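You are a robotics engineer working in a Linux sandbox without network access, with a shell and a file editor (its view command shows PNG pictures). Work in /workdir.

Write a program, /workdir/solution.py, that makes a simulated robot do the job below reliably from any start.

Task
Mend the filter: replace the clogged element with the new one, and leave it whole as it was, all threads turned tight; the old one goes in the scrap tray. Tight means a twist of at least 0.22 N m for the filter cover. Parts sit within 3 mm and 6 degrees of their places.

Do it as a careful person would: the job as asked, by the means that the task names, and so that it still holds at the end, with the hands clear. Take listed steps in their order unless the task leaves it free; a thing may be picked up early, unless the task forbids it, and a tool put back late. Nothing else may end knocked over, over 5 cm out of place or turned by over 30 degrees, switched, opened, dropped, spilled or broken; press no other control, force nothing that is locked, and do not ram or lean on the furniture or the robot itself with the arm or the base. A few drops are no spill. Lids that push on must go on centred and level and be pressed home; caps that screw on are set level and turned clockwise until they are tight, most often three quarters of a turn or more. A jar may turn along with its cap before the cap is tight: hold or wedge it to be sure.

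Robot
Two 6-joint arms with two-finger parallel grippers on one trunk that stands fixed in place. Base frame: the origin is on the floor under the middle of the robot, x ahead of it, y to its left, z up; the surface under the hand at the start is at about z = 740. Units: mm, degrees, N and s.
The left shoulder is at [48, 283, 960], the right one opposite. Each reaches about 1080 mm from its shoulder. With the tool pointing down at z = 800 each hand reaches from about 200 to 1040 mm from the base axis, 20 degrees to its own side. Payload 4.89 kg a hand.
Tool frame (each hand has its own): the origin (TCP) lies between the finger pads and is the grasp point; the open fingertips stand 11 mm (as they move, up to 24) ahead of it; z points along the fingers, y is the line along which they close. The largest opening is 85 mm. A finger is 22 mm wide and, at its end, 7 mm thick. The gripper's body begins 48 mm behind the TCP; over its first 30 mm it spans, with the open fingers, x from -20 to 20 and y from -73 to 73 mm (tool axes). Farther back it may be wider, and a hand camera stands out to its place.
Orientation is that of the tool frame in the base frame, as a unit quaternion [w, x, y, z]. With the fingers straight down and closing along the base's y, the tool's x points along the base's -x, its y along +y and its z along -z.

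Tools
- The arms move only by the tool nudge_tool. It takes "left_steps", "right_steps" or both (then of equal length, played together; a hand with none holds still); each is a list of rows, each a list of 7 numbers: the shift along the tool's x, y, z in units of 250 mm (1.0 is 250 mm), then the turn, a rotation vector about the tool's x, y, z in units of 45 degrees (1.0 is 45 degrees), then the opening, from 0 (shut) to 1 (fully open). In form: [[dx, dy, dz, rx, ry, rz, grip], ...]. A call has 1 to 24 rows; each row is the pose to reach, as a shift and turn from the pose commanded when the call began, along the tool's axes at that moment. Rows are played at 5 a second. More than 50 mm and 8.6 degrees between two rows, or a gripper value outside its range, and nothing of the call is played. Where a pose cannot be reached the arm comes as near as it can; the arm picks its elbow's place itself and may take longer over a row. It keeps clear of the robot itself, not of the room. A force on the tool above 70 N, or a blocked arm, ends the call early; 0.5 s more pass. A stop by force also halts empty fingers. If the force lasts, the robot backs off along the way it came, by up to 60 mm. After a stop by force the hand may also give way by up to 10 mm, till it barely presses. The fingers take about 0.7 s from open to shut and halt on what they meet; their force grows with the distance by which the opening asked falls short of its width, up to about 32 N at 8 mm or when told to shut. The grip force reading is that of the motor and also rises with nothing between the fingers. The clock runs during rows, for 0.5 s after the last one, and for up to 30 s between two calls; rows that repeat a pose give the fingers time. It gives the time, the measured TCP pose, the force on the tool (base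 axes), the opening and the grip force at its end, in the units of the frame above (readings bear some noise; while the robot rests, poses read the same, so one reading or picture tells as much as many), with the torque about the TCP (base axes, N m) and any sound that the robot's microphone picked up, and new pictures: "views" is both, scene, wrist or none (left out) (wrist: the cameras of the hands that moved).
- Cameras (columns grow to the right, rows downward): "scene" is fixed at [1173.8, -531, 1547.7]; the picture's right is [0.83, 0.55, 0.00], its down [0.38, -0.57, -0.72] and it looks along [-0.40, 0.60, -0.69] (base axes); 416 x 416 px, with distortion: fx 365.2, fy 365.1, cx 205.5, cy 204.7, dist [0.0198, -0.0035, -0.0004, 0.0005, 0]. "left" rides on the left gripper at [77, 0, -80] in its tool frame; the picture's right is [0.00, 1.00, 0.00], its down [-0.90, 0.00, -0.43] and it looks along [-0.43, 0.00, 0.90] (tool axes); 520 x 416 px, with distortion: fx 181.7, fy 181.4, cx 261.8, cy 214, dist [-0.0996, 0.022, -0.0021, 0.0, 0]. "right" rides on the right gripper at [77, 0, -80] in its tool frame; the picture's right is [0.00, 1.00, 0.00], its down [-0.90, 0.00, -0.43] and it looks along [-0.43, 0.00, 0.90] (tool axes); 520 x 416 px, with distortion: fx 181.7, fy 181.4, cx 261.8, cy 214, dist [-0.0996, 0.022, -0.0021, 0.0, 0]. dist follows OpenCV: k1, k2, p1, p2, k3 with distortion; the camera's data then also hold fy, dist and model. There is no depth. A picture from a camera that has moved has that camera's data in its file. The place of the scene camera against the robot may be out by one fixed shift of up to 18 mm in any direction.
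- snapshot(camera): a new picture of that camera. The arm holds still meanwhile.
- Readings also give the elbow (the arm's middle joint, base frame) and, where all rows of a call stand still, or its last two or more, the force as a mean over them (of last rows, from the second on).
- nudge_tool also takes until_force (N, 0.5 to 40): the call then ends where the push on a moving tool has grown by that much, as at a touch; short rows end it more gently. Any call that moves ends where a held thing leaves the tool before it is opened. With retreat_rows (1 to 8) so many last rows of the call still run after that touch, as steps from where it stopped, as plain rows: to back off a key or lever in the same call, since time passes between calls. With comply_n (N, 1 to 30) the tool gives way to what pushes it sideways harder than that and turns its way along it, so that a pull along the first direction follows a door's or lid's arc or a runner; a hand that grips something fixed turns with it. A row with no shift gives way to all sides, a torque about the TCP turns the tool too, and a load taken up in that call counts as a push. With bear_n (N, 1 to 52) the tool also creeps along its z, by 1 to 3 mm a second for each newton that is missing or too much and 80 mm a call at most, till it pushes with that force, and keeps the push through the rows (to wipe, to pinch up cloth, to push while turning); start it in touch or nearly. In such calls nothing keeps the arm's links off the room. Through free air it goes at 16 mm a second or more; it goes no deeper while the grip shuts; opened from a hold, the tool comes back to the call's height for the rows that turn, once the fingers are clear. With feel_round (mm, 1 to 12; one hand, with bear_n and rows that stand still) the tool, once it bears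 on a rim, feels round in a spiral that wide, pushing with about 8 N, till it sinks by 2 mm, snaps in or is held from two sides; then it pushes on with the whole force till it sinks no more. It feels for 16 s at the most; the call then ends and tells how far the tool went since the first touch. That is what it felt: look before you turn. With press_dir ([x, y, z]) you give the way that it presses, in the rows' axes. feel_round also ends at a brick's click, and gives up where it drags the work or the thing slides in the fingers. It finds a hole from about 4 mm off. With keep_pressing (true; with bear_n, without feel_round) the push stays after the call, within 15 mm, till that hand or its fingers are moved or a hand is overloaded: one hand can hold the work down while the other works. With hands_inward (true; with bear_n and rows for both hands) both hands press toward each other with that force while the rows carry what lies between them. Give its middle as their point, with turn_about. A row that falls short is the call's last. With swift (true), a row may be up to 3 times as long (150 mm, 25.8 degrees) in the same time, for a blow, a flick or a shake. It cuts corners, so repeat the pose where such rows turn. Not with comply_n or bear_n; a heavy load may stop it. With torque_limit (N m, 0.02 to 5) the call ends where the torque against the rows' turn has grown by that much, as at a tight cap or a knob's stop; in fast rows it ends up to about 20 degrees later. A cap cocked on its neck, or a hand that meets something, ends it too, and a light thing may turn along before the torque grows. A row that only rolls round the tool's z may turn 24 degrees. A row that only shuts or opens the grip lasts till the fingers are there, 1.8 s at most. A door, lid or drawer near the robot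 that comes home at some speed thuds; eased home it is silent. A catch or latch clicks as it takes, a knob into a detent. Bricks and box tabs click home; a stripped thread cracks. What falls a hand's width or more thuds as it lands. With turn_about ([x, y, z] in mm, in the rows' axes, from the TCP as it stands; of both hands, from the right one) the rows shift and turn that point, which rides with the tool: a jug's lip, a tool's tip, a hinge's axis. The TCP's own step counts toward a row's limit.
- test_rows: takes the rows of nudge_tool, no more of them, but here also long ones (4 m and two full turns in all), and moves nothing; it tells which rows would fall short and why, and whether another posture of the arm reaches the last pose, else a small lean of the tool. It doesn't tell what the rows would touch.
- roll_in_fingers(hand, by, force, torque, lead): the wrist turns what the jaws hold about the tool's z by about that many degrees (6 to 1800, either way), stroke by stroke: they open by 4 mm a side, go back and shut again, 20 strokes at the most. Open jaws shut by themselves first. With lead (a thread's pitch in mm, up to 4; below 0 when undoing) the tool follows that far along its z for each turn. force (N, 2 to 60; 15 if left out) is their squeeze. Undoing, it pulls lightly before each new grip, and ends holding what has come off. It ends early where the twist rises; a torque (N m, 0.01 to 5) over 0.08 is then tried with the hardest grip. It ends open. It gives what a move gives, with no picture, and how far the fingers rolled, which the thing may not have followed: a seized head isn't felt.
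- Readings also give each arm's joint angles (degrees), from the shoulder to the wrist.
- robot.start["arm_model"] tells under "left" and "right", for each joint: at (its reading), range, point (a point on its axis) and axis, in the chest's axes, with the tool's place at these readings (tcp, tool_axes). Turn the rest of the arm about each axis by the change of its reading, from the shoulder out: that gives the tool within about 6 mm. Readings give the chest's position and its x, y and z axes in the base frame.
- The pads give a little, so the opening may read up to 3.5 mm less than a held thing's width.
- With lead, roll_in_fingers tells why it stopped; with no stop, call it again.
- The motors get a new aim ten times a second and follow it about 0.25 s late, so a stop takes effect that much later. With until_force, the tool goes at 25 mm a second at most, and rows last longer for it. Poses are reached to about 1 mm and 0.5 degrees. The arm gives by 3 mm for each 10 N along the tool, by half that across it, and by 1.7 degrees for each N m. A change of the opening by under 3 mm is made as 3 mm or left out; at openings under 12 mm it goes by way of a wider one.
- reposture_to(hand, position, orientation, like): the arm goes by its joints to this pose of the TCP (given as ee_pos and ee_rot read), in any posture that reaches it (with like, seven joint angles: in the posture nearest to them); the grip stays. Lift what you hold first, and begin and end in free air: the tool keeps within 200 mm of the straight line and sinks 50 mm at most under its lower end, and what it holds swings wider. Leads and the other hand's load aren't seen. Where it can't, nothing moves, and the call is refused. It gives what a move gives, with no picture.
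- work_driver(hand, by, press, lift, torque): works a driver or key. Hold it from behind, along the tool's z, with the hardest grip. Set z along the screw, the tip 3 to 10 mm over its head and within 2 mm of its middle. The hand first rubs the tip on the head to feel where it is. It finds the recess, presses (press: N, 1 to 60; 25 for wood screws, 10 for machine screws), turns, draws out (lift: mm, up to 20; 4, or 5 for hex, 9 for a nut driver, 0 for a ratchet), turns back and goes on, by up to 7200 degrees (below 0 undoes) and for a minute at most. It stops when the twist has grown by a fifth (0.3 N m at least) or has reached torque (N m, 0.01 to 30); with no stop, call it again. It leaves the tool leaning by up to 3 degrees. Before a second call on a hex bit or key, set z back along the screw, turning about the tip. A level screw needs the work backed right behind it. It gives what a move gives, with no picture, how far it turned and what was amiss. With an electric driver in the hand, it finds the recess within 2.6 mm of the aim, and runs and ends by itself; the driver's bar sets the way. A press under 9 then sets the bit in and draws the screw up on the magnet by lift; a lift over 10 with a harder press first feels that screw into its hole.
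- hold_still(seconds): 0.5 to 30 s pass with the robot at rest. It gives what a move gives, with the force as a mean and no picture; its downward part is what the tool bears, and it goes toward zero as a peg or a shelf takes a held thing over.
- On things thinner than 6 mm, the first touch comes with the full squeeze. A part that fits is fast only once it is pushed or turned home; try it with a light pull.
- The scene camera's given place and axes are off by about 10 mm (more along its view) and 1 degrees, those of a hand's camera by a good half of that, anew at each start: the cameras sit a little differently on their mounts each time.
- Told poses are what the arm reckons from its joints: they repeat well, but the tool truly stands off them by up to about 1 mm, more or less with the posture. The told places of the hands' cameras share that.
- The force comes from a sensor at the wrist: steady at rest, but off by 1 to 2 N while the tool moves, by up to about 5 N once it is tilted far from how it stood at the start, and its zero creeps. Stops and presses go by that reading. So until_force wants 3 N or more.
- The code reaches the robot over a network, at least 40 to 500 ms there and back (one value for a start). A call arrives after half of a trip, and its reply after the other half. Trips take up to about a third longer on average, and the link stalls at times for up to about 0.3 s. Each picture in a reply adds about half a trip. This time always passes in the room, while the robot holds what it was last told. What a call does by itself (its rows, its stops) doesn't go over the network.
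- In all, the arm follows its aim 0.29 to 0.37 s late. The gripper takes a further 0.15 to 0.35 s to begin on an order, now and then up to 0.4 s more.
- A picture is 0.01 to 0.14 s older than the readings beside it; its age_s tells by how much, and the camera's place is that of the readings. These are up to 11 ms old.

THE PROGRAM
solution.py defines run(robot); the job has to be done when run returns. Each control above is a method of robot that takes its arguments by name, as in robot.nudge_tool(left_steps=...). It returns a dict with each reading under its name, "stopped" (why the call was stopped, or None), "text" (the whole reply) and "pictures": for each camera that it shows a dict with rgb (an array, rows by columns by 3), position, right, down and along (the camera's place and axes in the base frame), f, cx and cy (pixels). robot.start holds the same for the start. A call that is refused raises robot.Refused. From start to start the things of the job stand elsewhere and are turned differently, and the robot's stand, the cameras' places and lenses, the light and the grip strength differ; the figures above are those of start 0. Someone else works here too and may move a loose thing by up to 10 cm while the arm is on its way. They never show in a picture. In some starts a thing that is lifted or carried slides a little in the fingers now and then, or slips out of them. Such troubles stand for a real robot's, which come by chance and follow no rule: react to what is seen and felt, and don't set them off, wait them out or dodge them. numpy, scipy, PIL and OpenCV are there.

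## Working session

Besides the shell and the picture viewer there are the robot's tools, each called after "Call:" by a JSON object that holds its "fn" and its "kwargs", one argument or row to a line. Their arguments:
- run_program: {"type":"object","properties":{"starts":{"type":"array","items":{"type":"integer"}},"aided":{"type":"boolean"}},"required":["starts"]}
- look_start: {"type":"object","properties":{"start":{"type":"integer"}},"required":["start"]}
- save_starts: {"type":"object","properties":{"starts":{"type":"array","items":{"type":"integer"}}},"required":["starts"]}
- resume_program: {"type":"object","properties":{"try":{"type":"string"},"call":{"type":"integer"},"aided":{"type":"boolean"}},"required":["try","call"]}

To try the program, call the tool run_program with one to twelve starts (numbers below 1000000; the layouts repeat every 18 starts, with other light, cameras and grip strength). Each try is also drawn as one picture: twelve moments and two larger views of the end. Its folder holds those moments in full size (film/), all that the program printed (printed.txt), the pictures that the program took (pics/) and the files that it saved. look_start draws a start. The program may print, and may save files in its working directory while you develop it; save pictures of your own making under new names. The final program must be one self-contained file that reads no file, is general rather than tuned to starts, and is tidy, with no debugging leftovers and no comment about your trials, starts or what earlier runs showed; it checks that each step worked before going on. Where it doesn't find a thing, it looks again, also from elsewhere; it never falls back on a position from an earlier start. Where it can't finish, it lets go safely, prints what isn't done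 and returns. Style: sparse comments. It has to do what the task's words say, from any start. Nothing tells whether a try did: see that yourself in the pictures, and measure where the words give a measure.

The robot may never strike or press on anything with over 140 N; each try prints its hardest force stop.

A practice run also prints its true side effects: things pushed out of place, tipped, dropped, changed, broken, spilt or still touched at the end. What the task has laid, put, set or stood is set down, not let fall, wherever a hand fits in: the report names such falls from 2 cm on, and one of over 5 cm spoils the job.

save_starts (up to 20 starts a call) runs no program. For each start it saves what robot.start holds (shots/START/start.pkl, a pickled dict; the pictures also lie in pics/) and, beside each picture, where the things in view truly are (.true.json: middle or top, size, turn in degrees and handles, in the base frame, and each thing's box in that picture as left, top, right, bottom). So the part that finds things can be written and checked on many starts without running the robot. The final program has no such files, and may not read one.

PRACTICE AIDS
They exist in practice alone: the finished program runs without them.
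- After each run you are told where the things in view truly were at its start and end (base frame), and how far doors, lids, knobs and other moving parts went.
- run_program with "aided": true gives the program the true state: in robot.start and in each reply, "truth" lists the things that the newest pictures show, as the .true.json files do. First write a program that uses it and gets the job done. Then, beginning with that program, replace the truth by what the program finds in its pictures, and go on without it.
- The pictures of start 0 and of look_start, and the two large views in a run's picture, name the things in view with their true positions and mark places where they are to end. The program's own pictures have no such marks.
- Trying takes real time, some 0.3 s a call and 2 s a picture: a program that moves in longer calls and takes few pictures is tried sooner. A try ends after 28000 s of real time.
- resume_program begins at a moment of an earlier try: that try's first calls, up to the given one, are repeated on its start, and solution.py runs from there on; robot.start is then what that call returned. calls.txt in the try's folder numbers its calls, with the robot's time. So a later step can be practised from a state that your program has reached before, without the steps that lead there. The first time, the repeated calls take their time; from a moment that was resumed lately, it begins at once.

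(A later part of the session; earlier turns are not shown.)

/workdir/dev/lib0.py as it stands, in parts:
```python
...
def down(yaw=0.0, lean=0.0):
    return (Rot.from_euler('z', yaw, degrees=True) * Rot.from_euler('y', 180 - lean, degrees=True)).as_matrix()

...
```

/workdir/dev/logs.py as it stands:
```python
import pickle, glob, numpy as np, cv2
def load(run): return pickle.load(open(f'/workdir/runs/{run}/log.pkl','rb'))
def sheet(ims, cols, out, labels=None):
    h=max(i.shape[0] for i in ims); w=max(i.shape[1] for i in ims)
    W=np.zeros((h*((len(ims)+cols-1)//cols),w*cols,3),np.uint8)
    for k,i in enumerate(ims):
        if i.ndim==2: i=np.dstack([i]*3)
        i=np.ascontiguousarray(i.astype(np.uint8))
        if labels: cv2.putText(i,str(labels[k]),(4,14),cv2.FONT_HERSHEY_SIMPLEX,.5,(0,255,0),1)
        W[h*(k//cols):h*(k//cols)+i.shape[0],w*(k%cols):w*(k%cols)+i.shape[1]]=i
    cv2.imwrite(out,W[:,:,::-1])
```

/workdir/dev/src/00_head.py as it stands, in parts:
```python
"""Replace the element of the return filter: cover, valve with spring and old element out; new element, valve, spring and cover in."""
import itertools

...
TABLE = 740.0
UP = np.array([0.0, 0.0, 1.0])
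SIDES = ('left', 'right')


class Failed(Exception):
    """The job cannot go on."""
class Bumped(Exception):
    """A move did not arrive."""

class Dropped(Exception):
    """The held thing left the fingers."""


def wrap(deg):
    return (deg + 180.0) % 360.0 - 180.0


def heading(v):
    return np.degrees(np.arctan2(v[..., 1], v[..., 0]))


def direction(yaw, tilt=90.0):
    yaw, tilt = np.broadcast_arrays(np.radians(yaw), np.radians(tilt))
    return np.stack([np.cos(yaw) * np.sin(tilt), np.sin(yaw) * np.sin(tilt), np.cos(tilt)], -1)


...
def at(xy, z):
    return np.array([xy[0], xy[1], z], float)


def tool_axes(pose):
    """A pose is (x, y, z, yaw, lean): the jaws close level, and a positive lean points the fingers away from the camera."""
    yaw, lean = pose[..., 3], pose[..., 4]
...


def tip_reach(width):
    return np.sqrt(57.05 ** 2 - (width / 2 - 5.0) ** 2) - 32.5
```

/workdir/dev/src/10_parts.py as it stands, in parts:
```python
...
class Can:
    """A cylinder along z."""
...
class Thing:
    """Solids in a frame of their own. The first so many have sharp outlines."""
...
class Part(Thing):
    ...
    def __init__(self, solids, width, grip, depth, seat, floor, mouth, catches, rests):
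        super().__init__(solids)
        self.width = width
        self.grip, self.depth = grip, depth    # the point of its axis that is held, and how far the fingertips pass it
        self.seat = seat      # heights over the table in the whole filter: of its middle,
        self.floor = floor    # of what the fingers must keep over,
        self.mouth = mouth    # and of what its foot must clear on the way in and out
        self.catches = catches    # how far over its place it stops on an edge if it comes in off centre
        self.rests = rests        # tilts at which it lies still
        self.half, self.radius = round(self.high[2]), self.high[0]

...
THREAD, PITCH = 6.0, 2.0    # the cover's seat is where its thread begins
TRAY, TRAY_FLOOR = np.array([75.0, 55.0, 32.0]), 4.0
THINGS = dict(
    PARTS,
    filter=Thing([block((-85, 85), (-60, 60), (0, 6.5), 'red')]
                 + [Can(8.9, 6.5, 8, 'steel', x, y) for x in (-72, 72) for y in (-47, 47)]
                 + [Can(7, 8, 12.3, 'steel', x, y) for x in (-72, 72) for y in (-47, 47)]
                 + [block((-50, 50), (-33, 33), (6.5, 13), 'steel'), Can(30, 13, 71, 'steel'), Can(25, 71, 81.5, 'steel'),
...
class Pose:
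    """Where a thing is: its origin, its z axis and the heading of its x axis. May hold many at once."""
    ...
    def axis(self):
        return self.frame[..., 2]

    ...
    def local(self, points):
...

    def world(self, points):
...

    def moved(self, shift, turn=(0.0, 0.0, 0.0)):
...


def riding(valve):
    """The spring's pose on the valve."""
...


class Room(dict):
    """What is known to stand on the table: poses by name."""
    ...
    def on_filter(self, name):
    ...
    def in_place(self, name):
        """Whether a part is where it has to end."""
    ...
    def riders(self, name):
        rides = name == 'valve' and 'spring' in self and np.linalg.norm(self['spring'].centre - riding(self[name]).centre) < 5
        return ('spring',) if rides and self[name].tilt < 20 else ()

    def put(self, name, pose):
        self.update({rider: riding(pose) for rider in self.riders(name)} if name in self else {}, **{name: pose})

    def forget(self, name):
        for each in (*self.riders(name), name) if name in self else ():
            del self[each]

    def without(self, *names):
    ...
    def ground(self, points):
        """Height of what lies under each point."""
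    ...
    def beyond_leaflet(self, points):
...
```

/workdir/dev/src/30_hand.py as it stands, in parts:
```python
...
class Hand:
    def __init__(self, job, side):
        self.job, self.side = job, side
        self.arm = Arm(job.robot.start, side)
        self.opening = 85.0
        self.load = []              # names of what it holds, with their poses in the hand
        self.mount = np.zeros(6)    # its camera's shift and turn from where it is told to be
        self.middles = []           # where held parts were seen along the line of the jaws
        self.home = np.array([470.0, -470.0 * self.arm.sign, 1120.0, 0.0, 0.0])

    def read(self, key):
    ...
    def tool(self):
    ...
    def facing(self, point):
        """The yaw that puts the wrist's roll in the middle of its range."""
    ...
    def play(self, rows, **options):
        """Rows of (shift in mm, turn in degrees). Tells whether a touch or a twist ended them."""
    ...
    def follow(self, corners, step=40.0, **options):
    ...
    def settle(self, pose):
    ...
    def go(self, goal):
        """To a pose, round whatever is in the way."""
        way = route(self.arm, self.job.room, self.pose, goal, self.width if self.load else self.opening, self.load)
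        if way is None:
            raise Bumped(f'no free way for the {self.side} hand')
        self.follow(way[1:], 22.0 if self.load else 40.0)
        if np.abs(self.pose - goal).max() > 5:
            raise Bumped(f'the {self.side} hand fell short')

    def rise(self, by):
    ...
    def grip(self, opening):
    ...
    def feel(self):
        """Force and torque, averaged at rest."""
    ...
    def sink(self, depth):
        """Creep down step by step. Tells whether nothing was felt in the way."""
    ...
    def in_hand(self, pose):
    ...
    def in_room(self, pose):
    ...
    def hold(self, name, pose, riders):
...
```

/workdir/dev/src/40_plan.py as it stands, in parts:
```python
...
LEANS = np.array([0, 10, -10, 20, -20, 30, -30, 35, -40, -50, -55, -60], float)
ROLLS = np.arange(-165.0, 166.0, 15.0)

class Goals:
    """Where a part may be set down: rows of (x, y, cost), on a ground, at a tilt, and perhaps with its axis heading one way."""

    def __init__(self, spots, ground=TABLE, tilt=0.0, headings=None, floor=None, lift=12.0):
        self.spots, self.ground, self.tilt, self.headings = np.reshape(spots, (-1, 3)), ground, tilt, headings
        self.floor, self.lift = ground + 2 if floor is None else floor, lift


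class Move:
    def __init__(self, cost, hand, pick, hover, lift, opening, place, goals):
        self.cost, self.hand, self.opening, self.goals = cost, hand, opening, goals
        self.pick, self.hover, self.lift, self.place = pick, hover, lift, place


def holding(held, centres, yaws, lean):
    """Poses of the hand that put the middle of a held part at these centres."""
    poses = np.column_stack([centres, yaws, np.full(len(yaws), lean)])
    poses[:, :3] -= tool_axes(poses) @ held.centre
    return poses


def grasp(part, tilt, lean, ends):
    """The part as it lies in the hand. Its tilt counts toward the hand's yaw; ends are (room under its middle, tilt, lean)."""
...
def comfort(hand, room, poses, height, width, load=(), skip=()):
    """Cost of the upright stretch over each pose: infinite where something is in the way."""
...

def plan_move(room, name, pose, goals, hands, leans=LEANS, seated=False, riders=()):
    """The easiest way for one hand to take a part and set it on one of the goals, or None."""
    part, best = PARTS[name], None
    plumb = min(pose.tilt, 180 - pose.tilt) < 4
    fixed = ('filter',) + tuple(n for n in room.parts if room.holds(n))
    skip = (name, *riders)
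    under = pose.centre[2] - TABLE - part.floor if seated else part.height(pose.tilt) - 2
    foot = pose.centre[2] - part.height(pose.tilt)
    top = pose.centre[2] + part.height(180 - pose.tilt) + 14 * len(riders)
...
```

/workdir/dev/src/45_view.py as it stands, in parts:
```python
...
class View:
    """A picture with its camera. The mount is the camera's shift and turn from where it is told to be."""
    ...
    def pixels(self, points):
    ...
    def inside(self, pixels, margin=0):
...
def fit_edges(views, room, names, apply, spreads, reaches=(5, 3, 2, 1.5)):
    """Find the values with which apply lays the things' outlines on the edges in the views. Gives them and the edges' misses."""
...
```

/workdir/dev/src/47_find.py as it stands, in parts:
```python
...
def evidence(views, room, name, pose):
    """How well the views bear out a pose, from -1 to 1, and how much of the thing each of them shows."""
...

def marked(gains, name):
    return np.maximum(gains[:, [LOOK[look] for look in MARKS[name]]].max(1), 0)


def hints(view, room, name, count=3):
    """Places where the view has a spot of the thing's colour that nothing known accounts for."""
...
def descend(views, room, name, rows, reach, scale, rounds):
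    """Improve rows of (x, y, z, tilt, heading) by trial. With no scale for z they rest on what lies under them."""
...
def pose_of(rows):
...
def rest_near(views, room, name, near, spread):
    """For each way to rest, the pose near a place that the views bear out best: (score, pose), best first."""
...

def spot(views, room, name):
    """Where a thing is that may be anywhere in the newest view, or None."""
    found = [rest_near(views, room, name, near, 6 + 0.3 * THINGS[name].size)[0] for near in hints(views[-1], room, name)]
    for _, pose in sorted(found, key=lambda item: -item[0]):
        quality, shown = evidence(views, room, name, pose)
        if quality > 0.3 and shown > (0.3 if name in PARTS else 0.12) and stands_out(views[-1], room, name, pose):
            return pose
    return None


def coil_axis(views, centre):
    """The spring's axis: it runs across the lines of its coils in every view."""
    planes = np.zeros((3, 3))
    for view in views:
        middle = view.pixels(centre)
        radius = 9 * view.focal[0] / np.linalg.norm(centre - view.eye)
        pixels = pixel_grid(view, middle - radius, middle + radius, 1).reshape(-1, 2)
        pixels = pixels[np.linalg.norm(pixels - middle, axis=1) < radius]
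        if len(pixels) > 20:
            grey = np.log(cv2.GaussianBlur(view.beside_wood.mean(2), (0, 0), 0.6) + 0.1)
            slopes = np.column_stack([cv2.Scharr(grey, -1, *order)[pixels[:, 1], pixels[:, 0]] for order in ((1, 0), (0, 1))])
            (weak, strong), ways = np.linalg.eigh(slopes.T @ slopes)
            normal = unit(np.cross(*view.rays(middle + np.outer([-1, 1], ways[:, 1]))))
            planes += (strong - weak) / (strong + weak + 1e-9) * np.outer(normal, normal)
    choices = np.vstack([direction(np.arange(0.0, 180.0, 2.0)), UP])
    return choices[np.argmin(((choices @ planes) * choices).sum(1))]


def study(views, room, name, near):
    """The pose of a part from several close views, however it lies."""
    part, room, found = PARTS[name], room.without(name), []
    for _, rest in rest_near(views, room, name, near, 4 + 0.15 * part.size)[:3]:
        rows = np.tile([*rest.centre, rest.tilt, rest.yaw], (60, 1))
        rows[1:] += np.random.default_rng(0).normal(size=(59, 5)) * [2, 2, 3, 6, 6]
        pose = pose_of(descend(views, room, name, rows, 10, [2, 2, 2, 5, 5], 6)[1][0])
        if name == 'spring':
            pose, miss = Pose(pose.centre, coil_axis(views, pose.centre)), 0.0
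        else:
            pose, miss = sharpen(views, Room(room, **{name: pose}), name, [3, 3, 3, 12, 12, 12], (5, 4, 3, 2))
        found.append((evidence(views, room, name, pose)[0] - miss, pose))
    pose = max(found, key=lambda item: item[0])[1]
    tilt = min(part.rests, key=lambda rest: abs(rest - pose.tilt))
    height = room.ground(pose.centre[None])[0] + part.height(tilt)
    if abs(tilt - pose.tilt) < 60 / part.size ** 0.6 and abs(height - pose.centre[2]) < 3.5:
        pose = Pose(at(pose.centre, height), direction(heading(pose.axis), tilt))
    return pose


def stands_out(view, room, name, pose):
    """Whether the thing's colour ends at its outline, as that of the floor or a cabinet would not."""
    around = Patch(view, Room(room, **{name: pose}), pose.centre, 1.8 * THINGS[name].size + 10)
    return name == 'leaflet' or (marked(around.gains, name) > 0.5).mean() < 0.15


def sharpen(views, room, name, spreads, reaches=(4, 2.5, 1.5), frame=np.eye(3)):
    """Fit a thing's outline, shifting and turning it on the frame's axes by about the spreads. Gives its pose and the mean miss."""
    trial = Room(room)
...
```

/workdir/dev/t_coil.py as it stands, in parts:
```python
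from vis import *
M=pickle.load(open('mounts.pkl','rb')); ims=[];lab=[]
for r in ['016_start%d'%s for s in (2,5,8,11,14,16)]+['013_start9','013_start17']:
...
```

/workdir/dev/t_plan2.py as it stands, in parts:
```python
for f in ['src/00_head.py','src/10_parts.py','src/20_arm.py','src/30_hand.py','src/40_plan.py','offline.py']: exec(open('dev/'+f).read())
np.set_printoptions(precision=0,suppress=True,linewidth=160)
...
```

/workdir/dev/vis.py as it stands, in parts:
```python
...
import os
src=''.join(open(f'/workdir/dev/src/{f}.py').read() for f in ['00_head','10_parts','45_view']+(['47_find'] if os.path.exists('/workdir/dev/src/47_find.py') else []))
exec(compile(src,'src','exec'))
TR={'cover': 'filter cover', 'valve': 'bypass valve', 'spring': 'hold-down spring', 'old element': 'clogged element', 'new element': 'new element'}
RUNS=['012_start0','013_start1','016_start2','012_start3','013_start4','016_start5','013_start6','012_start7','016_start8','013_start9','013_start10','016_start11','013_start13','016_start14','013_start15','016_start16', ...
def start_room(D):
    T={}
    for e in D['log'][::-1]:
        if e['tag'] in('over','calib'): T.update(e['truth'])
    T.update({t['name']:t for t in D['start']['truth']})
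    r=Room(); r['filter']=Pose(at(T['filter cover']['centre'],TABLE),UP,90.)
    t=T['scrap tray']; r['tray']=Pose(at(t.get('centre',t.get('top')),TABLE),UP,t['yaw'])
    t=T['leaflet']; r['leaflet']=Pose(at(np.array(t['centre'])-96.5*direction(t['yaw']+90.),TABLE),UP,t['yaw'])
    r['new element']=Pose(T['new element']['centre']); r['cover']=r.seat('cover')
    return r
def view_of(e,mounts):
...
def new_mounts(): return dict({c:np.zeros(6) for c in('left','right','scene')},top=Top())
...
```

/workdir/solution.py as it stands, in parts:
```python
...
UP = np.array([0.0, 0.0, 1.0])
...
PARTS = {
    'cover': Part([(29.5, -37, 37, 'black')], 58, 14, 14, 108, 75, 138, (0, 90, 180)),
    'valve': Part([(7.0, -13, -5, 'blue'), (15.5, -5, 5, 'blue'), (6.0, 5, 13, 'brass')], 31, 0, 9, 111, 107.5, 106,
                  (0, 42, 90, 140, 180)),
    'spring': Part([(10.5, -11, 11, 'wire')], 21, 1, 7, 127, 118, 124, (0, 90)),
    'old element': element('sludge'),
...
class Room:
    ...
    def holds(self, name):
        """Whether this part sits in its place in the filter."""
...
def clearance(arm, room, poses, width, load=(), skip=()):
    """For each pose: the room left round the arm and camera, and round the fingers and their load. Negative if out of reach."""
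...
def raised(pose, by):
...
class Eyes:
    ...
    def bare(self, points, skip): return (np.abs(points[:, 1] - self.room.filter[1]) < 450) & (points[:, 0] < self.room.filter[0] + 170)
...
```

```bash
cd /workdir/dev && sed -i "s/seat('cover')/seat('cover',-THREAD)/" vis.py t_survey.py && python - <<'E'
from vis import *
ims=[]
for r,n in (('016_start14','new element'),('016_start8','old element')):
    D=load(r); m=new_mounts()
    for e in D['log']:
        if e['tag'] in('near:'+n,'scan') and TR[n] in e['truth']:
            v=view_of(e,m); c=np.array(e['truth'][TR[n]]['centre']); u=v.pixels(c); k=60*v.focal[0]/np.linalg.norm(c-v.eye)*1.2
            if not v.inside(u,20): continue
            ims.append(cv2.warpAffine(v.picture['rgb'],np.array([[k/120,0,u[0]-k],[0,k/120,u[1]-k]]),(240,240),flags=cv2.INTER_CUBIC|cv2.WARP_INVERSE_MAP))
sheet(ims,6,'/workdir/pics/m.png')
im=cv2.imread('/workdir/start0/pics/000_scene.png'); cv2.imwrite('/workdir/pics/m2.png',cv2.resize(im,None,fx=2.5,fy=2.5,interpolation=cv2.INTER_CUBIC))
E
```

```text
Traceback (most recent call last):
  File "<stdin>", line 7, in <module>
  File "/workdir/dev/vis.py", line 23, in view_of
    tool=Pose(e['reply'][c+'_ee_pos']); tool.frame=R; tool.axis=R[:,2]
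                                                      ^^^^^^^^^
AttributeError: property 'axis' of 'Pose' object has no setter
```

View /workdir/pics/m.png

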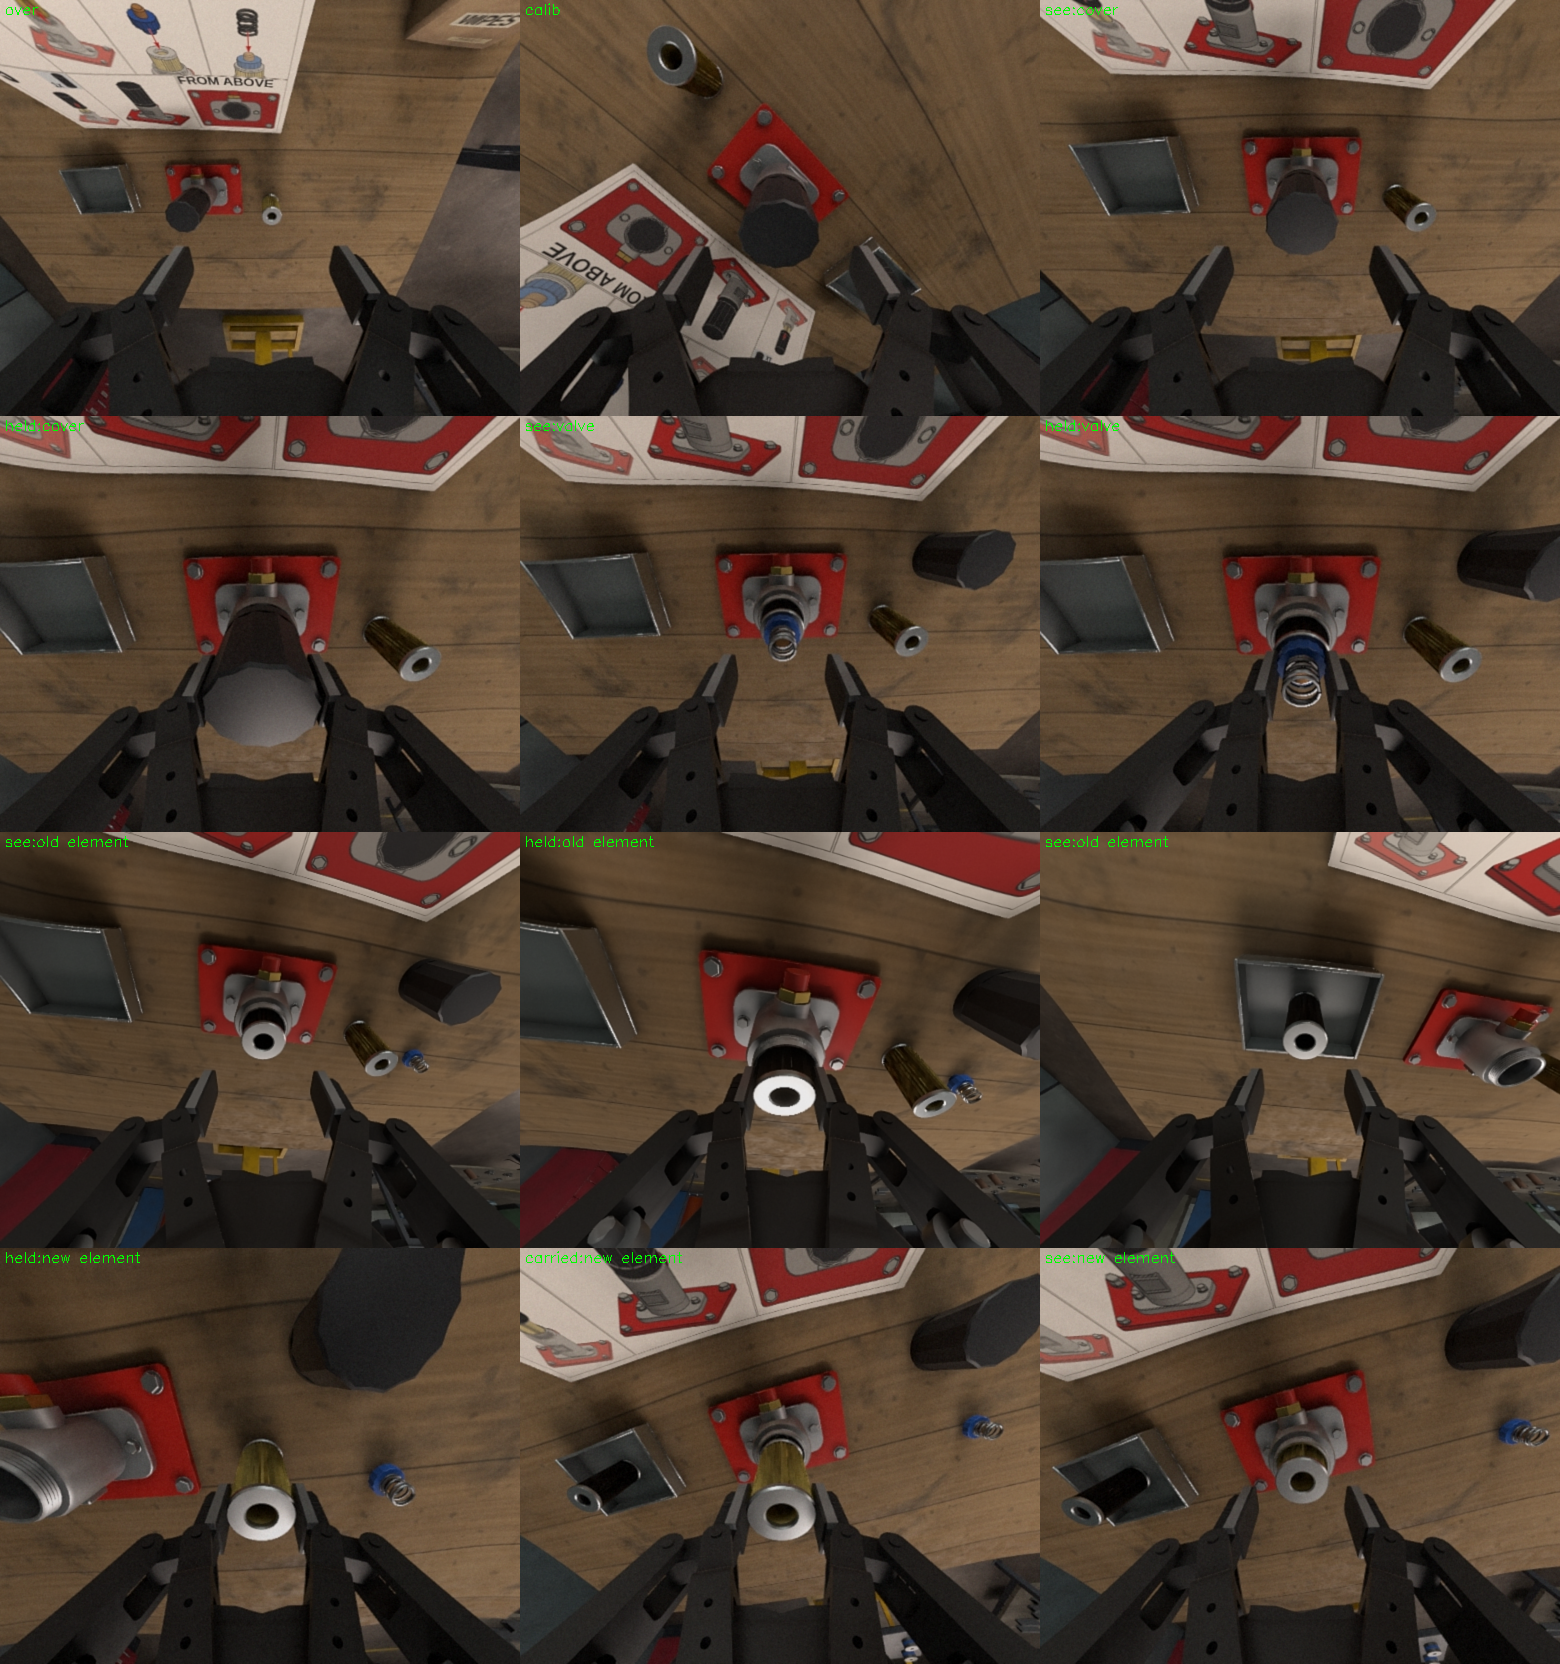

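View /workdir/pics/m2.png

```text
The path /workdir/pics/m2.png does not exist. Please provide a valid path.
```

```bash
cd /workdir/dev && sed -i "s/; tool.axis=R\[:,2\]//" vis.py && python - <<'E'
from vis import *
ims=[]
for r,n in (('016_start14','new element'),('016_start8','old element')):
    D=load(r); m=new_mounts()
    for e in D['log']:
        if e['tag'] in('near:'+n,'scan') and TR[n] in e['truth']:
            v=view_of(e,m); c=np.array(e['truth'][TR[n]]['centre']); u=v.pixels(c); k=60*v.focal[0]/np.linalg.norm(c-v.eye)*1.2
            if not v.inside(u,20): continue
            ims.append(cv2.warpAffine(v.picture['rgb'],np.array([[k/120,0,u[0]-k],[0,k/120,u[1]-k]]),(240,240),flags=cv2.INTER_CUBIC|cv2.WARP_INVERSE_MAP))
e=load('012_start0')['log'][3]
ims.append(cv2.resize(e['pic']['rgb'][0:135,0:135],(240,240),interpolation=cv2.INTER_CUBIC)); ims.append(cv2.resize(e['pic']['rgb'][0:135,115:300],(240,240),interpolation=cv2.INTER_CUBIC))
sheet(ims,6,'/workdir/pics/m.png')
E
```

```text
(no output)
```

View /workdir/pics/m.png

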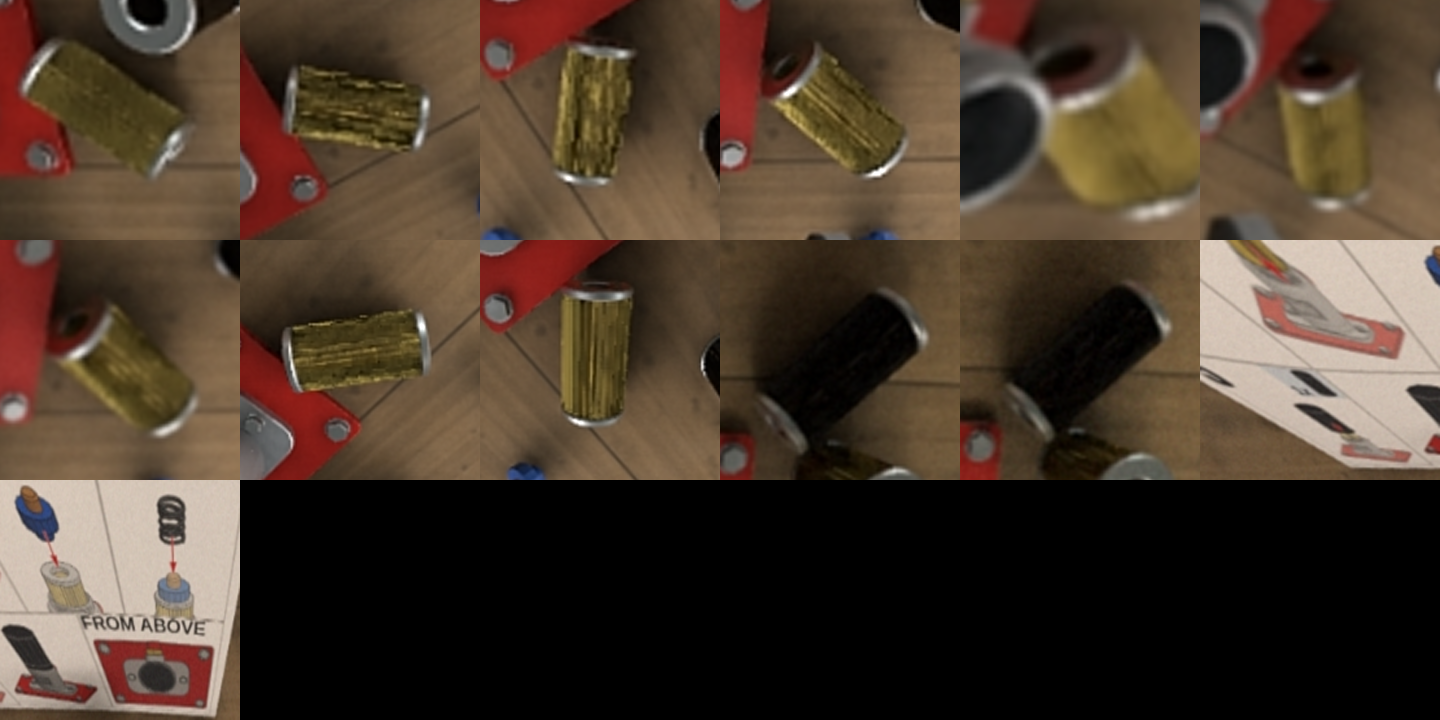

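```bash
cd /workdir/dev && python - <<'E'
p='src/47_find.py'
s=open(p).read()
s=s.replace('''def coil_axis(''','''def track(views, room, name, rise=0.0):
    """A thing's pose close to where it was last, resting as it did, give or take a rise."""
    pose, size = room[name], THINGS[name].size
    tilted = name in PARTS and 1 < pose.tilt < 179
    turn = 8.0 * (tilted or name not in PARTS)
    rows = np.tile([*pose.centre, pose.tilt, heading(pose.axis) if tilted else pose.yaw], (90, 1))
    scale = np.array([4 + size / 30, 4 + size / 30, rise + 1e-6, 0, turn])
    rows[1:] += np.random.default_rng(0).normal(size=(89, 5)) * scale
    pose = pose_of(descend(views, room.without(name, *room.riders(name)), name, rows, 12, 0.6 * scale, 5)[1][0])
    if name == 'spring':
        return pose
    trial = Room(room)
    trial.put(name, pose)
    return sharpen(views, trial, name, [4, 4, rise, 0, 0, turn])[0]


def coil_axis(''')
open(p,'w').write(s)
E
cat > t_track.py <<'E'
from vis import *
import time
M=pickle.load(open('mounts.pkl','rb')); S={}; rng=np.random.default_rng(1)
for r in RUNS:
    D=load(r); room=start_room(D); mounts=M[r]; mounts['top']=Top(); room['filter']=Pose(mounts['filter'],UP,90)
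    for e in D['log'][:7]: mounts['top'].see(view_of(e,mounts))
    for e in D['log']:
        k,_,n=e['tag'].partition(':')
        if k=='tray': n='tray'
        elif k!='see' or TR[n] not in e['truth'] or e['truth'][TR[n]]['tilt']>1: continue
        v=view_of(e,mounts); R=room.without(*TR)
        for o in TR:
            if TR[o] in e['truth'] and e['truth'][TR[o]]['tilt']<2: R[o]=Pose(e['truth'][TR[o]]['centre'])
        true=R[n]; key=n+(' seat' if n!='tray' and R.on_filter(n) else '')
        t0=time.time(); p0=track([v],R,n); dt=time.time()-t0
        A=Room(R); A.put(n,p0); q=evidence([v],A,n,p0)
        A.put(n,true.moved(6*direction(rng.uniform(0,360)))); p1=track([v],A,n)
        A.put(n,true.moved(rng.uniform(15,60)*direction(rng.uniform(0,360)))); p2=track([v],A,n); A.put(n,p2); q2=evidence([v],A,n,p2)
        far=np.linalg.norm(p2.centre-p0.centre)>2
        S.setdefault(key,[]).append([*(p0.centre-true.centre)[:2],np.linalg.norm(p1.centre-p0.centre),*q,q2[0] if far else -1,dt])
        if n=='valve':
            A.put(n,p0); S.setdefault('rider '+key,[]).append([0,0,0,*evidence([v],A,'spring',riding(p0)),0,0])
for k,a in sorted(S.items()):
    a=np.array(a); print(k,len(a),'\n  mean',a.mean(0),'\n  min ',a.min(0),'\n  max ',a.max(0),'\n  q',np.sort(a[:,3])[:6],'wrong q',np.sort(a[:,5])[-6:],'rep',np.sort(a[:,2])[-4:])
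E
python t_track.py
```

```text
cover 18 
  mean [-0.3   0.17  0.25  0.85  0.97  0.22  0.05] 
  min  [-1.74 -0.87  0.    0.58  0.96 -1.    0.05] 
  max  [0.67 1.73 3.72 0.93 0.98 0.76 0.06] 
  q [0.58 0.73 0.79 0.81 0.85 0.85] wrong q [0.63 0.65 0.69 0.75 0.76 0.76] rep [0.05 0.06 0.36 3.72]
cover seat 17 
  mean [-0.35 -0.07  0.03  0.79  0.75 -0.17  0.06] 
  min  [-1.22 -1.17  0.    0.74  0.73 -1.    0.05] 
  max  [0.19 0.77 0.07 0.84 0.76 0.49 0.07] 
  q [0.74 0.74 0.75 0.75 0.76 0.77] wrong q [0.18 0.2  0.36 0.42 0.44 0.49] rep [0.06 0.06 0.06 0.07]
new element 26 
  mean [ 0.52  0.15  0.07  0.83  0.81 -0.37  0.06] 
  min  [-0.75 -1.38  0.    0.79  0.77 -1.    0.05] 
  max  [1.93 1.54 0.66 0.87 0.9  0.61 0.07] 
  q [0.79 0.8  0.8  0.8  0.81 0.82] wrong q [0.17 0.17 0.21 0.24 0.55 0.61] rep [0.12 0.17 0.2  0.66]
new element seat 7 
  mean [ 0.56  0.09  0.02  0.64  0.21 -0.6   0.06] 
  min  [-0.46 -0.84  0.    0.58  0.19 -1.    0.05] 
  max  [ 1.58  1.17  0.04  0.71  0.21 -0.33  0.07] 
  q [0.58 0.6  0.62 0.64 0.65 0.68] wrong q [-0.88 -0.68 -0.56 -0.37 -0.36 -0.33] rep [0.02 0.02 0.03 0.04]
old element 10 
  mean [ 0.36  0.52  0.03  0.55  0.8  -0.31  0.06] 
  min  [-0.47 -0.16  0.    0.4   0.76 -1.    0.06] 
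  max  [1.64 1.69 0.13 0.73 0.84 0.42 0.07] 
  q [0.4  0.41 0.46 0.52 0.53 0.54] wrong q [-0.38 -0.32 -0.04  0.16  0.39  0.42] rep [0.04 0.04 0.05 0.13]
old element seat 17 
  mean [ 0.24  0.37  0.05  0.51  0.2  -0.62  0.06] 
  min  [-0.86 -1.04  0.    0.33  0.17 -1.    0.05] 
  max  [ 1.73  2.08  0.56  0.72  0.21 -0.32  0.07] 
  q [0.33 0.42 0.42 0.42 0.43 0.43] wrong q [-0.49 -0.45 -0.4  -0.39 -0.34 -0.32] rep [0.03 0.03 0.04 0.56]
rider valve 18 
  mean [0.   0.   0.   0.5  1.11 0.   0.  ] 
  min  [0.   0.   0.   0.47 1.09 0.   0.  ] 
  max  [0.   0.   0.   0.56 1.14 0.   0.  ] 
  q [0.47 0.47 0.48 0.48 0.48 0.48] wrong q [0. 0. 0. 0. 0. 0.] rep [0. 0. 0. 0.]
rider valve seat 24 
  mean [0.   0.   0.   0.33 1.1  0.   0.  ] 
  min  [0.   0.   0.   0.23 1.08 0.   0.  ] 
  max  [0.   0.   0.   0.42 1.14 0.   0.  ] 
  q [0.23 0.24 0.26 0.28 0.28 0.3 ] wrong q [0. 0. 0. 0. 0. 0.] rep [0. 0. 0. 0.]
tray 10 
  mean [-2.81  0.51  0.49  0.9   0.9   0.28  0.12] 
  min  [-4.45 -0.51  0.03  0.87  0.85 -1.    0.11] 
  max  [0.47 1.9  2.48 0.93 0.94 0.9  0.14] 
  q [0.87 0.88 0.88 0.89 0.9  0.9 ] wrong q [0.75 0.86 0.87 0.87 0.89 0.9 ] rep [0.15 0.5  1.25 2.48]
valve 18 
  mean [-0.01  0.05  0.03  0.97  0.39 -0.57  0.06] 
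  min  [-1.44 -1.27  0.    0.95  0.37 -1.    0.06] 
  max  [0.76 1.83 0.07 0.99 0.41 0.27 0.07] 
  q [0.95 0.95 0.96 0.96 0.97 0.97] wrong q [-0.42 -0.17 -0.12  0.04  0.07  0.27] rep [0.04 0.04 0.06 0.07]
valve seat 24 
  mean [-2.39  0.79  0.42  0.88  0.39 -0.38  0.07] 
  min  [-3.54 -2.17  0.01  0.77  0.36 -1.    0.06] 
  max  [0.59 2.79 3.01 0.98 0.41 0.97 0.08] 
  q [0.77 0.8  0.8  0.81 0.81 0.82] wrong q [0.05 0.2  0.25 0.5  0.97 0.97] rep [0.5  2.05 3.   3.01]
```

```bash
cd /workdir/dev && python - <<'E'
p='src/47_find.py'
s=open(p).read()
a=s.index('def track('); b=s.index('def coil_axis(')
s=s[:a]+'''def track(views, room, name, rise=0.0):
    """A thing's pose close to where it was last, resting as it did, give or take a rise."""
    pose, riders, rng = room[name], room.riders(name), np.random.default_rng(0)
    tilted = name in PARTS and 1 < pose.tilt < 179
    turn, spread = 8.0 * (tilted or name not in PARTS), 4 + THINGS[name].size / 30
    scale = np.array([spread, spread, rise + 1e-6, 0, turn])
    for _ in range(3):
        rows = np.tile([*pose.centre, pose.tilt, heading(pose.axis) if tilted else pose.yaw], (90, 1))
        rows[1:] += rng.normal(size=(89, 5)) * scale
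        rows = descend(views, room.without(name, *riders), 'laden' if riders else name, rows, 12, 0.6 * scale, 5)[1]
        before, pose = pose, pose_of(rows[0])
        if np.linalg.norm(pose.centre - before.centre) < spread:
            break
    trial = Room(room)
    trial.put(name, pose)
    return pose if name == 'spring' else sharpen(views, trial, name, [4, 4, rise, 0, 0, turn])[0]


'''+s[b:]
open(p,'w').write(s)
p='src/10_parts.py'
s=open(p).read()
s=s.replace("""    PARTS,
    filter=""","""    PARTS,
    laden=Thing(PARTS['valve'].solids + [Can(10.5, 5, 27, 'wire')]),    # the valve with the spring on it
    filter=""")
open(p,'w').write(s)
E
python t_track.py | grep -A4 "valve\|cover"
```

```text
cover 18 
  mean [-0.3   0.17  0.23  0.85  0.97 -0.81  0.05] 
  min  [-1.74 -0.87  0.    0.58  0.96 -1.    0.05] 
  max  [0.67 1.73 3.4  0.93 0.98 0.8  0.06] 
  q [0.58 0.73 0.79 0.81 0.85 0.85] wrong q [-1.   -1.   -1.   -1.    0.66  0.8 ] rep [0.05 0.09 0.36 3.4 ]
cover seat 17 
  mean [-0.35 -0.07  0.03  0.79  0.75 -1.    0.06] 
  min  [-1.22 -1.17  0.01  0.74  0.73 -1.    0.05] 
  max  [ 0.19  0.77  0.07  0.84  0.76 -1.    0.06] 
  q [0.74 0.74 0.75 0.75 0.76 0.77] wrong q [-1. -1. -1. -1. -1. -1.] rep [0.05 0.06 0.07 0.07]
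--
rider valve 18 
  mean [0.   0.   0.   0.51 1.11 0.   0.  ] 
  min  [0.   0.   0.   0.47 1.08 0.   0.  ] 
  max  [0.   0.   0.   0.58 1.13 0.   0.  ] 
  q [0.47 0.47 0.47 0.48 0.48 0.49] wrong q [0. 0. 0. 0. 0. 0.] rep [0. 0. 0. 0.]
rider valve seat 24 
  mean [0.   0.   0.   0.48 1.1  0.   0.  ] 
  min  [0.   0.   0.   0.4  1.06 0.   0.  ] 
  max  [0.   0.   0.   0.55 1.13 0.   0.  ] 
  q [0.4  0.41 0.44 0.45 0.45 0.45] wrong q [0. 0. 0. 0. 0. 0.] rep [0. 0. 0. 0.]
--
valve 18 
  mean [ 0.    0.07  0.03  0.97  0.39 -0.92  0.07] 
  min  [-1.44 -1.27  0.01  0.95  0.37 -1.05  0.06] 
  max  [0.76 1.9  0.08 0.99 0.41 0.   0.07] 
  q [0.95 0.95 0.96 0.96 0.96 0.97] wrong q [-1.   -1.   -1.   -0.94 -0.62  0.  ] rep [0.04 0.04 0.05 0.08]
valve seat 24 
  mean [ 0.3  -0.1   0.05  0.97  0.39 -0.84  0.07] 
  min  [-0.75 -1.18  0.01  0.94  0.37 -1.    0.07] 
  max  [1.07 1.07 0.14 0.99 0.4  0.64 0.08] 
  q [0.94 0.94 0.94 0.95 0.96 0.96] wrong q [-1.   -0.92 -0.86  0.    0.    0.64] rep [0.12 0.13 0.14 0.14]
```

```bash
cd /workdir/dev && python - <<'E'
def sub(path, old, new):
    s=open(path).read()
    assert old in s, (path, old)
    open(path,'w').write(s.replace(old,new,1))

sub('src/00_head.py','''class Dropped(Exception):''','''class NoWay(Bumped):
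    """A move was not begun."""


class Changed(Exception):
    """Something is not where the step was planned for."""


class Dropped(Exception):''')
sub('src/30_hand.py',"raise Bumped(f'no free way","raise NoWay(f'no free way")

p='src/40_plan.py'
s=open(p).read()
a=s.index('class Goals:')
b=s.index('def holding(')
s=s[:a]+'''class Goals:
    """Where a part may be set down: rows of (x, y, cost), on a ground, at a tilt, and perhaps with its axis heading one way."""

    def __init__(self, spots, ground=TABLE, tilt=0.0, headings=None, floor=None, lift=16.0):
        self.spots, self.ground, self.tilt, self.headings = np.reshape(spots, (-1, 3)), ground, tilt, headings
        self.floor, self.lift = ground + 2 if floor is None else floor, lift


class Move:
    """How a hand takes a part and where it sets it down. It hovers and lifts by so much over the pick."""

    def __init__(self, cost, hand, held, opening, pick, hover, lift, goals, spot, place):
        self.cost, self.hand, self.held, self.opening = cost, hand, held, opening
        self.pick, self.hover, self.lift = pick, hover, lift
        self.goals, self.spot, self.place = goals, spot, place


'''+s[b:]
a=s.index('def plan_move(')
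s=s[:a]+'''def placings(hand, room, name, held, goals, lean, skip, flip=False):
    """Spots among the goals, poses of the hand that set the held part there, and their costs."""
    part, spots = PARTS[name], goals.spots
    if goals.headings is None:
        spots = np.repeat(spots, len(ROLLS[1::2]), 0)
        yaws = hand.facing(spots) + np.tile(ROLLS[1::2], len(goals.spots))
    else:
        yaws = hand.facing(spots) + wrap(goals.headings + 180 * flip - hand.facing(spots))
    places = holding(held, np.column_stack([spots[:, :2], np.full(len(spots), goals.ground + part.height(goals.tilt))]), yaws, lean)
    return spots, places, spots[:, 2] + comfort(hand, room, places, max(goals.lift, 45.0), part.loose, [(name, held)], skip)


def plan_move(room, name, pose, goals, hands, leans=LEANS, seated=False, riders=()):
    """The easiest way for one hand to take a part and set it on one of the goals, or None."""
    part, best = PARTS[name], None
    plumb = min(pose.tilt, 180 - pose.tilt) < 4
    skip = (name, *riders)
    stack = skip + ('filter', *(n for n in PARTS if n in room and room.on_filter(n)))
    under = pose.centre[2] - TABLE - part.floor if seated else part.height(pose.tilt) - 2
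    top = pose.centre[2] + part.height(180 - pose.tilt) + 14 * len(riders)
    lift = max(TABLE + part.mouth + 5 - pose.centre[2] + part.height(pose.tilt) if seated else 0.0, 10.0)
    end_under = goals.ground + part.height(goals.tilt) - goals.floor
    for lean, hand, sign in itertools.product(leans, hands, (1,) if pose.tilt < 4 else (1, -1)):
        tilt = sign * (180.0 * round(pose.tilt / 180) if plumb else pose.tilt)
        for end_tilt in {goals.tilt, -goals.tilt}:
            end_lean = lean + tilt - end_tilt
            cost = 1.5 * (abs(lean) + abs(end_lean)) + 2 * (max(0, lean - 25) + max(0, end_lean - 25)) + 15 * hands.index(hand)
            if not LEANS.min() - 3 <= end_lean <= LEANS.max() + 3 or best and cost > best.cost:
                continue
            held = grasp(part, tilt, lean, [(under, tilt, lean), (end_under, end_tilt, end_lean)])
            if held is None:
                continue
            ahead = hand.facing(pose.centre)
            yaws = ahead + ROLLS if plumb else np.array([ahead + wrap(heading(sign * pose.axis) - ahead)])
            picks = holding(held, np.tile(pose.centre, (len(yaws), 1)), yaws, lean)
            lowest = picks[0, 2] - tip_reach(part.width) * np.cos(np.radians(lean)) - 11 * abs(np.sin(np.radians(lean)))
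            hover = max(top + 14 - lowest, lift)
            for opening in (min(85.0, part.width + 26.0), part.width + 12.0):
                pick_cost = comfort(hand, room, picks, hover, opening, skip=stack if seated else skip) + 30 * (opening < part.width + 20)
                if np.isfinite(pick_cost).any():
                    break
            else:
                continue
            spots, places, place_cost = placings(hand, room, name, held, goals, end_lean, stack if goals.ground > TABLE + 20 else skip,
                                                 end_tilt < 0)
            total = cost + pick_cost[:, None] + place_cost + 0.2 * np.abs(picks[:, None, 3] - places[:, 3])
            i, j = np.unravel_index(np.argmin(total), total.shape)
            if np.isfinite(total[i, j]) and (best is None or total[i, j] < best.cost):
                best = Move(total[i, j], hand, held, opening, picks[i], hover, lift, goals, spots[j], places[j])
    return best


def vantages(hand, room, point, distance, count, skip=(), lowest=TABLE):
    """The cost of so many free poses, turned well apart, that have a point in sight about this far ahead, and the poses."""
    back, lean, roll = np.array(list(itertools.product((0, 25, 60, 110, 180), (0, 15, -15, 30, -30, -45), ROLLS[1::2])), float).T
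    poses = np.column_stack([np.tile(point, (len(roll), 1)), hand.facing(point) + roll, lean])
    axes = tool_axes(poses)
    poses[:, :3] -= axes[..., 2] * (distance + back[:, None])
    sight = point + np.linspace(0.1, 1, 30)[:, None] * (poses[:, :3] + axes @ CAMERA - point)[:, None]
    costs = back + 2 * np.abs(lean) + 0.1 * np.abs(roll) + 300 * (room.gap(sight, skip).min(1) < 0)
    costs[(np.min(clearance(hand.arm, room, poses, hand.opening), 0) < 15) | (poses[:, 2] < lowest)] = np.inf
    total, chosen = 0.0, []
    for _ in range(count):
        best = np.argmin(costs)
        total += min(costs[best], 1e4)
        if np.isfinite(costs[best]):
            chosen.append(poses[best])
        costs += 300 * np.maximum(0, 1 - np.abs(wrap(roll - roll[best])) / 110)
        costs[best] = np.inf
    return total, chosen
'''
open(p,'w').write(s)
sub('src/00_head.py',"SIDES = ('left', 'right')","SIDES = ('left', 'right')\nCAMERA = np.array([77.0, 0.0, -80.0])")
sub('src/10_parts.py',"        self.width = width\n","        self.width, self.loose = width, min(85.0, width + 18.0)    # the jaws' opening on it, and when they let it go\n")

p='src/47_find.py'
s=open(p).read()
a=s.index('def spot('); b=s.index('def track(')
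s=s[:a]+'''def haunts(room, name):
    """Poses that a part can fall into other than on open ground."""
    if name == 'spring':
        return [riding(room['valve'])] if 'valve' in room else []
    return [room.seat(name, over) for over in (0, *PARTS[name].catches)] if name in PARTS else []


def spot(view, room, name):
    """About where a thing is that may be anywhere in the view, or None."""
    found = [rest_near([view], room, name, near, 6 + 0.3 * THINGS[name].size)[0] for near in hints(view, room, name)]
    for _, pose in sorted(found, key=lambda item: -item[0]):
        quality, shown = evidence([view], room, name, pose)
        if quality > 0.33 and shown > (0.25 if name in PARTS else 0.12) and stands_out(view, room, name, pose):
            return pose
    return next((pose for pose in haunts(room, name) if borne_out([view], room, name, pose)), None)


'''+s[b:]
s=s.replace('''def marked(gains, name):''','''def borne_out(views, room, name, pose):
    quality, shown = evidence(views, room, name, pose)
    return quality > 0.22 and shown > 0.06


def marked(gains, name):''')
a=s.index('def study('); b=s.index('def stands_out(')
s=s[:a]+'''def study(views, room, name, near):
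    """The pose of a part from several close views, however it lies."""
    part, room, found = PARTS[name], room.without(name), []
    starts = [pose for _, pose in rest_near(views, room, name, near, 4 + 0.15 * part.size)[:3]]
    for start in starts + [pose for pose in haunts(room, name) if np.linalg.norm((pose.centre - near)[:2]) < 40]:
        rows = np.tile([*start.centre, start.tilt, start.yaw], (60, 1))
        rows[1:] += np.random.default_rng(0).normal(size=(59, 5)) * [2, 2, 3, 6, 6]
        pose = pose_of(descend(views, room, name, rows, 10, [2, 2, 2, 5, 5], 6)[1][0])
        if name == 'spring':
            pose, miss = Pose(pose.centre, coil_axis(views, pose.centre)), 0.0
        else:
            pose, miss = sharpen(views, Room(room, **{name: pose}), name, [3, 3, 3, 12, 12, 12], (5, 4, 3, 2))
        quality, shown = evidence(views, room, name, pose)
        found.append((quality - miss + min(shown, 0.15) * 4, pose))
    pose = max(found, key=lambda item: item[0])[1]
    if pose.tilt > 90 and 180 not in part.rests:
        pose = Pose(pose.centre, -pose.axis)
    tilt = min(part.rests, key=lambda rest: abs(rest - pose.tilt))
    height = room.ground(pose.centre[None])[0] + part.height(tilt)
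    if abs(tilt - pose.tilt) < 60 / part.size ** 0.6:
        if abs(height - pose.centre[2]) < 3.5:
            return Pose(at(pose.centre, height), direction(heading(pose.axis), tilt))
        if tilt == 0:
            return Pose(pose.centre)
    return pose


'''+s[b:]
open(p,'w').write(s)
E
cat > src/50_eyes.py <<'E'


# ---------------------------------------------------------------- looking round

HIGH = 1110.0    # the hands keep this high until they know what stands on the table


class Eyes:
    """The two hands, and what their cameras tell of the room."""

    def __init__(self, robot):
        self.robot, self.reply = robot, robot.start
        self.room, self.top = Room(), Top()
        self.hands = [Hand(self, side) for side in SIDES]
        self.main = self.active = self.hands[0]
        self.unsure = set()    # parts seen from afar only

    def other(self, hand):
        return self.hands[1 - self.hands.index(hand)]

    def use(self, hand):
        idle = self.other(hand)
        if np.abs(idle.pose - idle.home).max() > 20:
            idle.go(idle.home)
        self.active = hand
        return hand

    def look(self, hand):
        hand.feel()
        view = View(self.robot.snapshot(camera=hand.side)['pictures'][hand.side], hand.mount, self.top, hand.tool, hand.width)
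        self.top.see(view)
        return view

    def circle(self, point, distance, count, hands=None, **limits):
        """Yield views of a point from so many sides."""
        plans = [(*vantages(hand, self.room, point, distance, count, **limits), hand) for hand in hands or self.hands]
        _, poses, hand = min(plans, key=lambda plan: plan[0] + 40 * count * (plan[2] is not self.active))
        poses.sort(key=lambda pose: pose[3], reverse=bool(hand.pose[3] > hand.facing(point)))
        for pose in poses:
            try:
                self.use(hand).go(pose)
            except NoWay:
                continue
            yield self.look(hand)

    def close_views(self, name, count, hands=None):
        pose, riders = self.room[name], self.room.riders(name)
        top = pose.centre + (PARTS[name].height(180 - pose.tilt) + 14 * len(riders)) * UP
        views = list(self.circle(top, 30.0, count, hands, skip=(name, *riders)))
        if not views:
            raise Failed(f'the {name} is out of reach')
        return views

    def scan(self, near, distance, **limits):
        """Yield views of the whole table, from one place outward."""
        points = np.array([at(near[:2] + offset, TABLE) for offset in itertools.product(np.arange(-720, 721, 240), repeat=2)])
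        points = points[self.top.holds(points, 30) & (self.room.beyond_leaflet(points) < 1)]
        for point in points[np.argsort(np.linalg.norm(points - near, axis=1))]:
            yield from self.circle(point, distance, 2, **limits)

    def search(self, names, views):
        for view in views:
            for name in names:
                pose = None if name in self.room else spot(view, self.room, name)
                if pose is not None:
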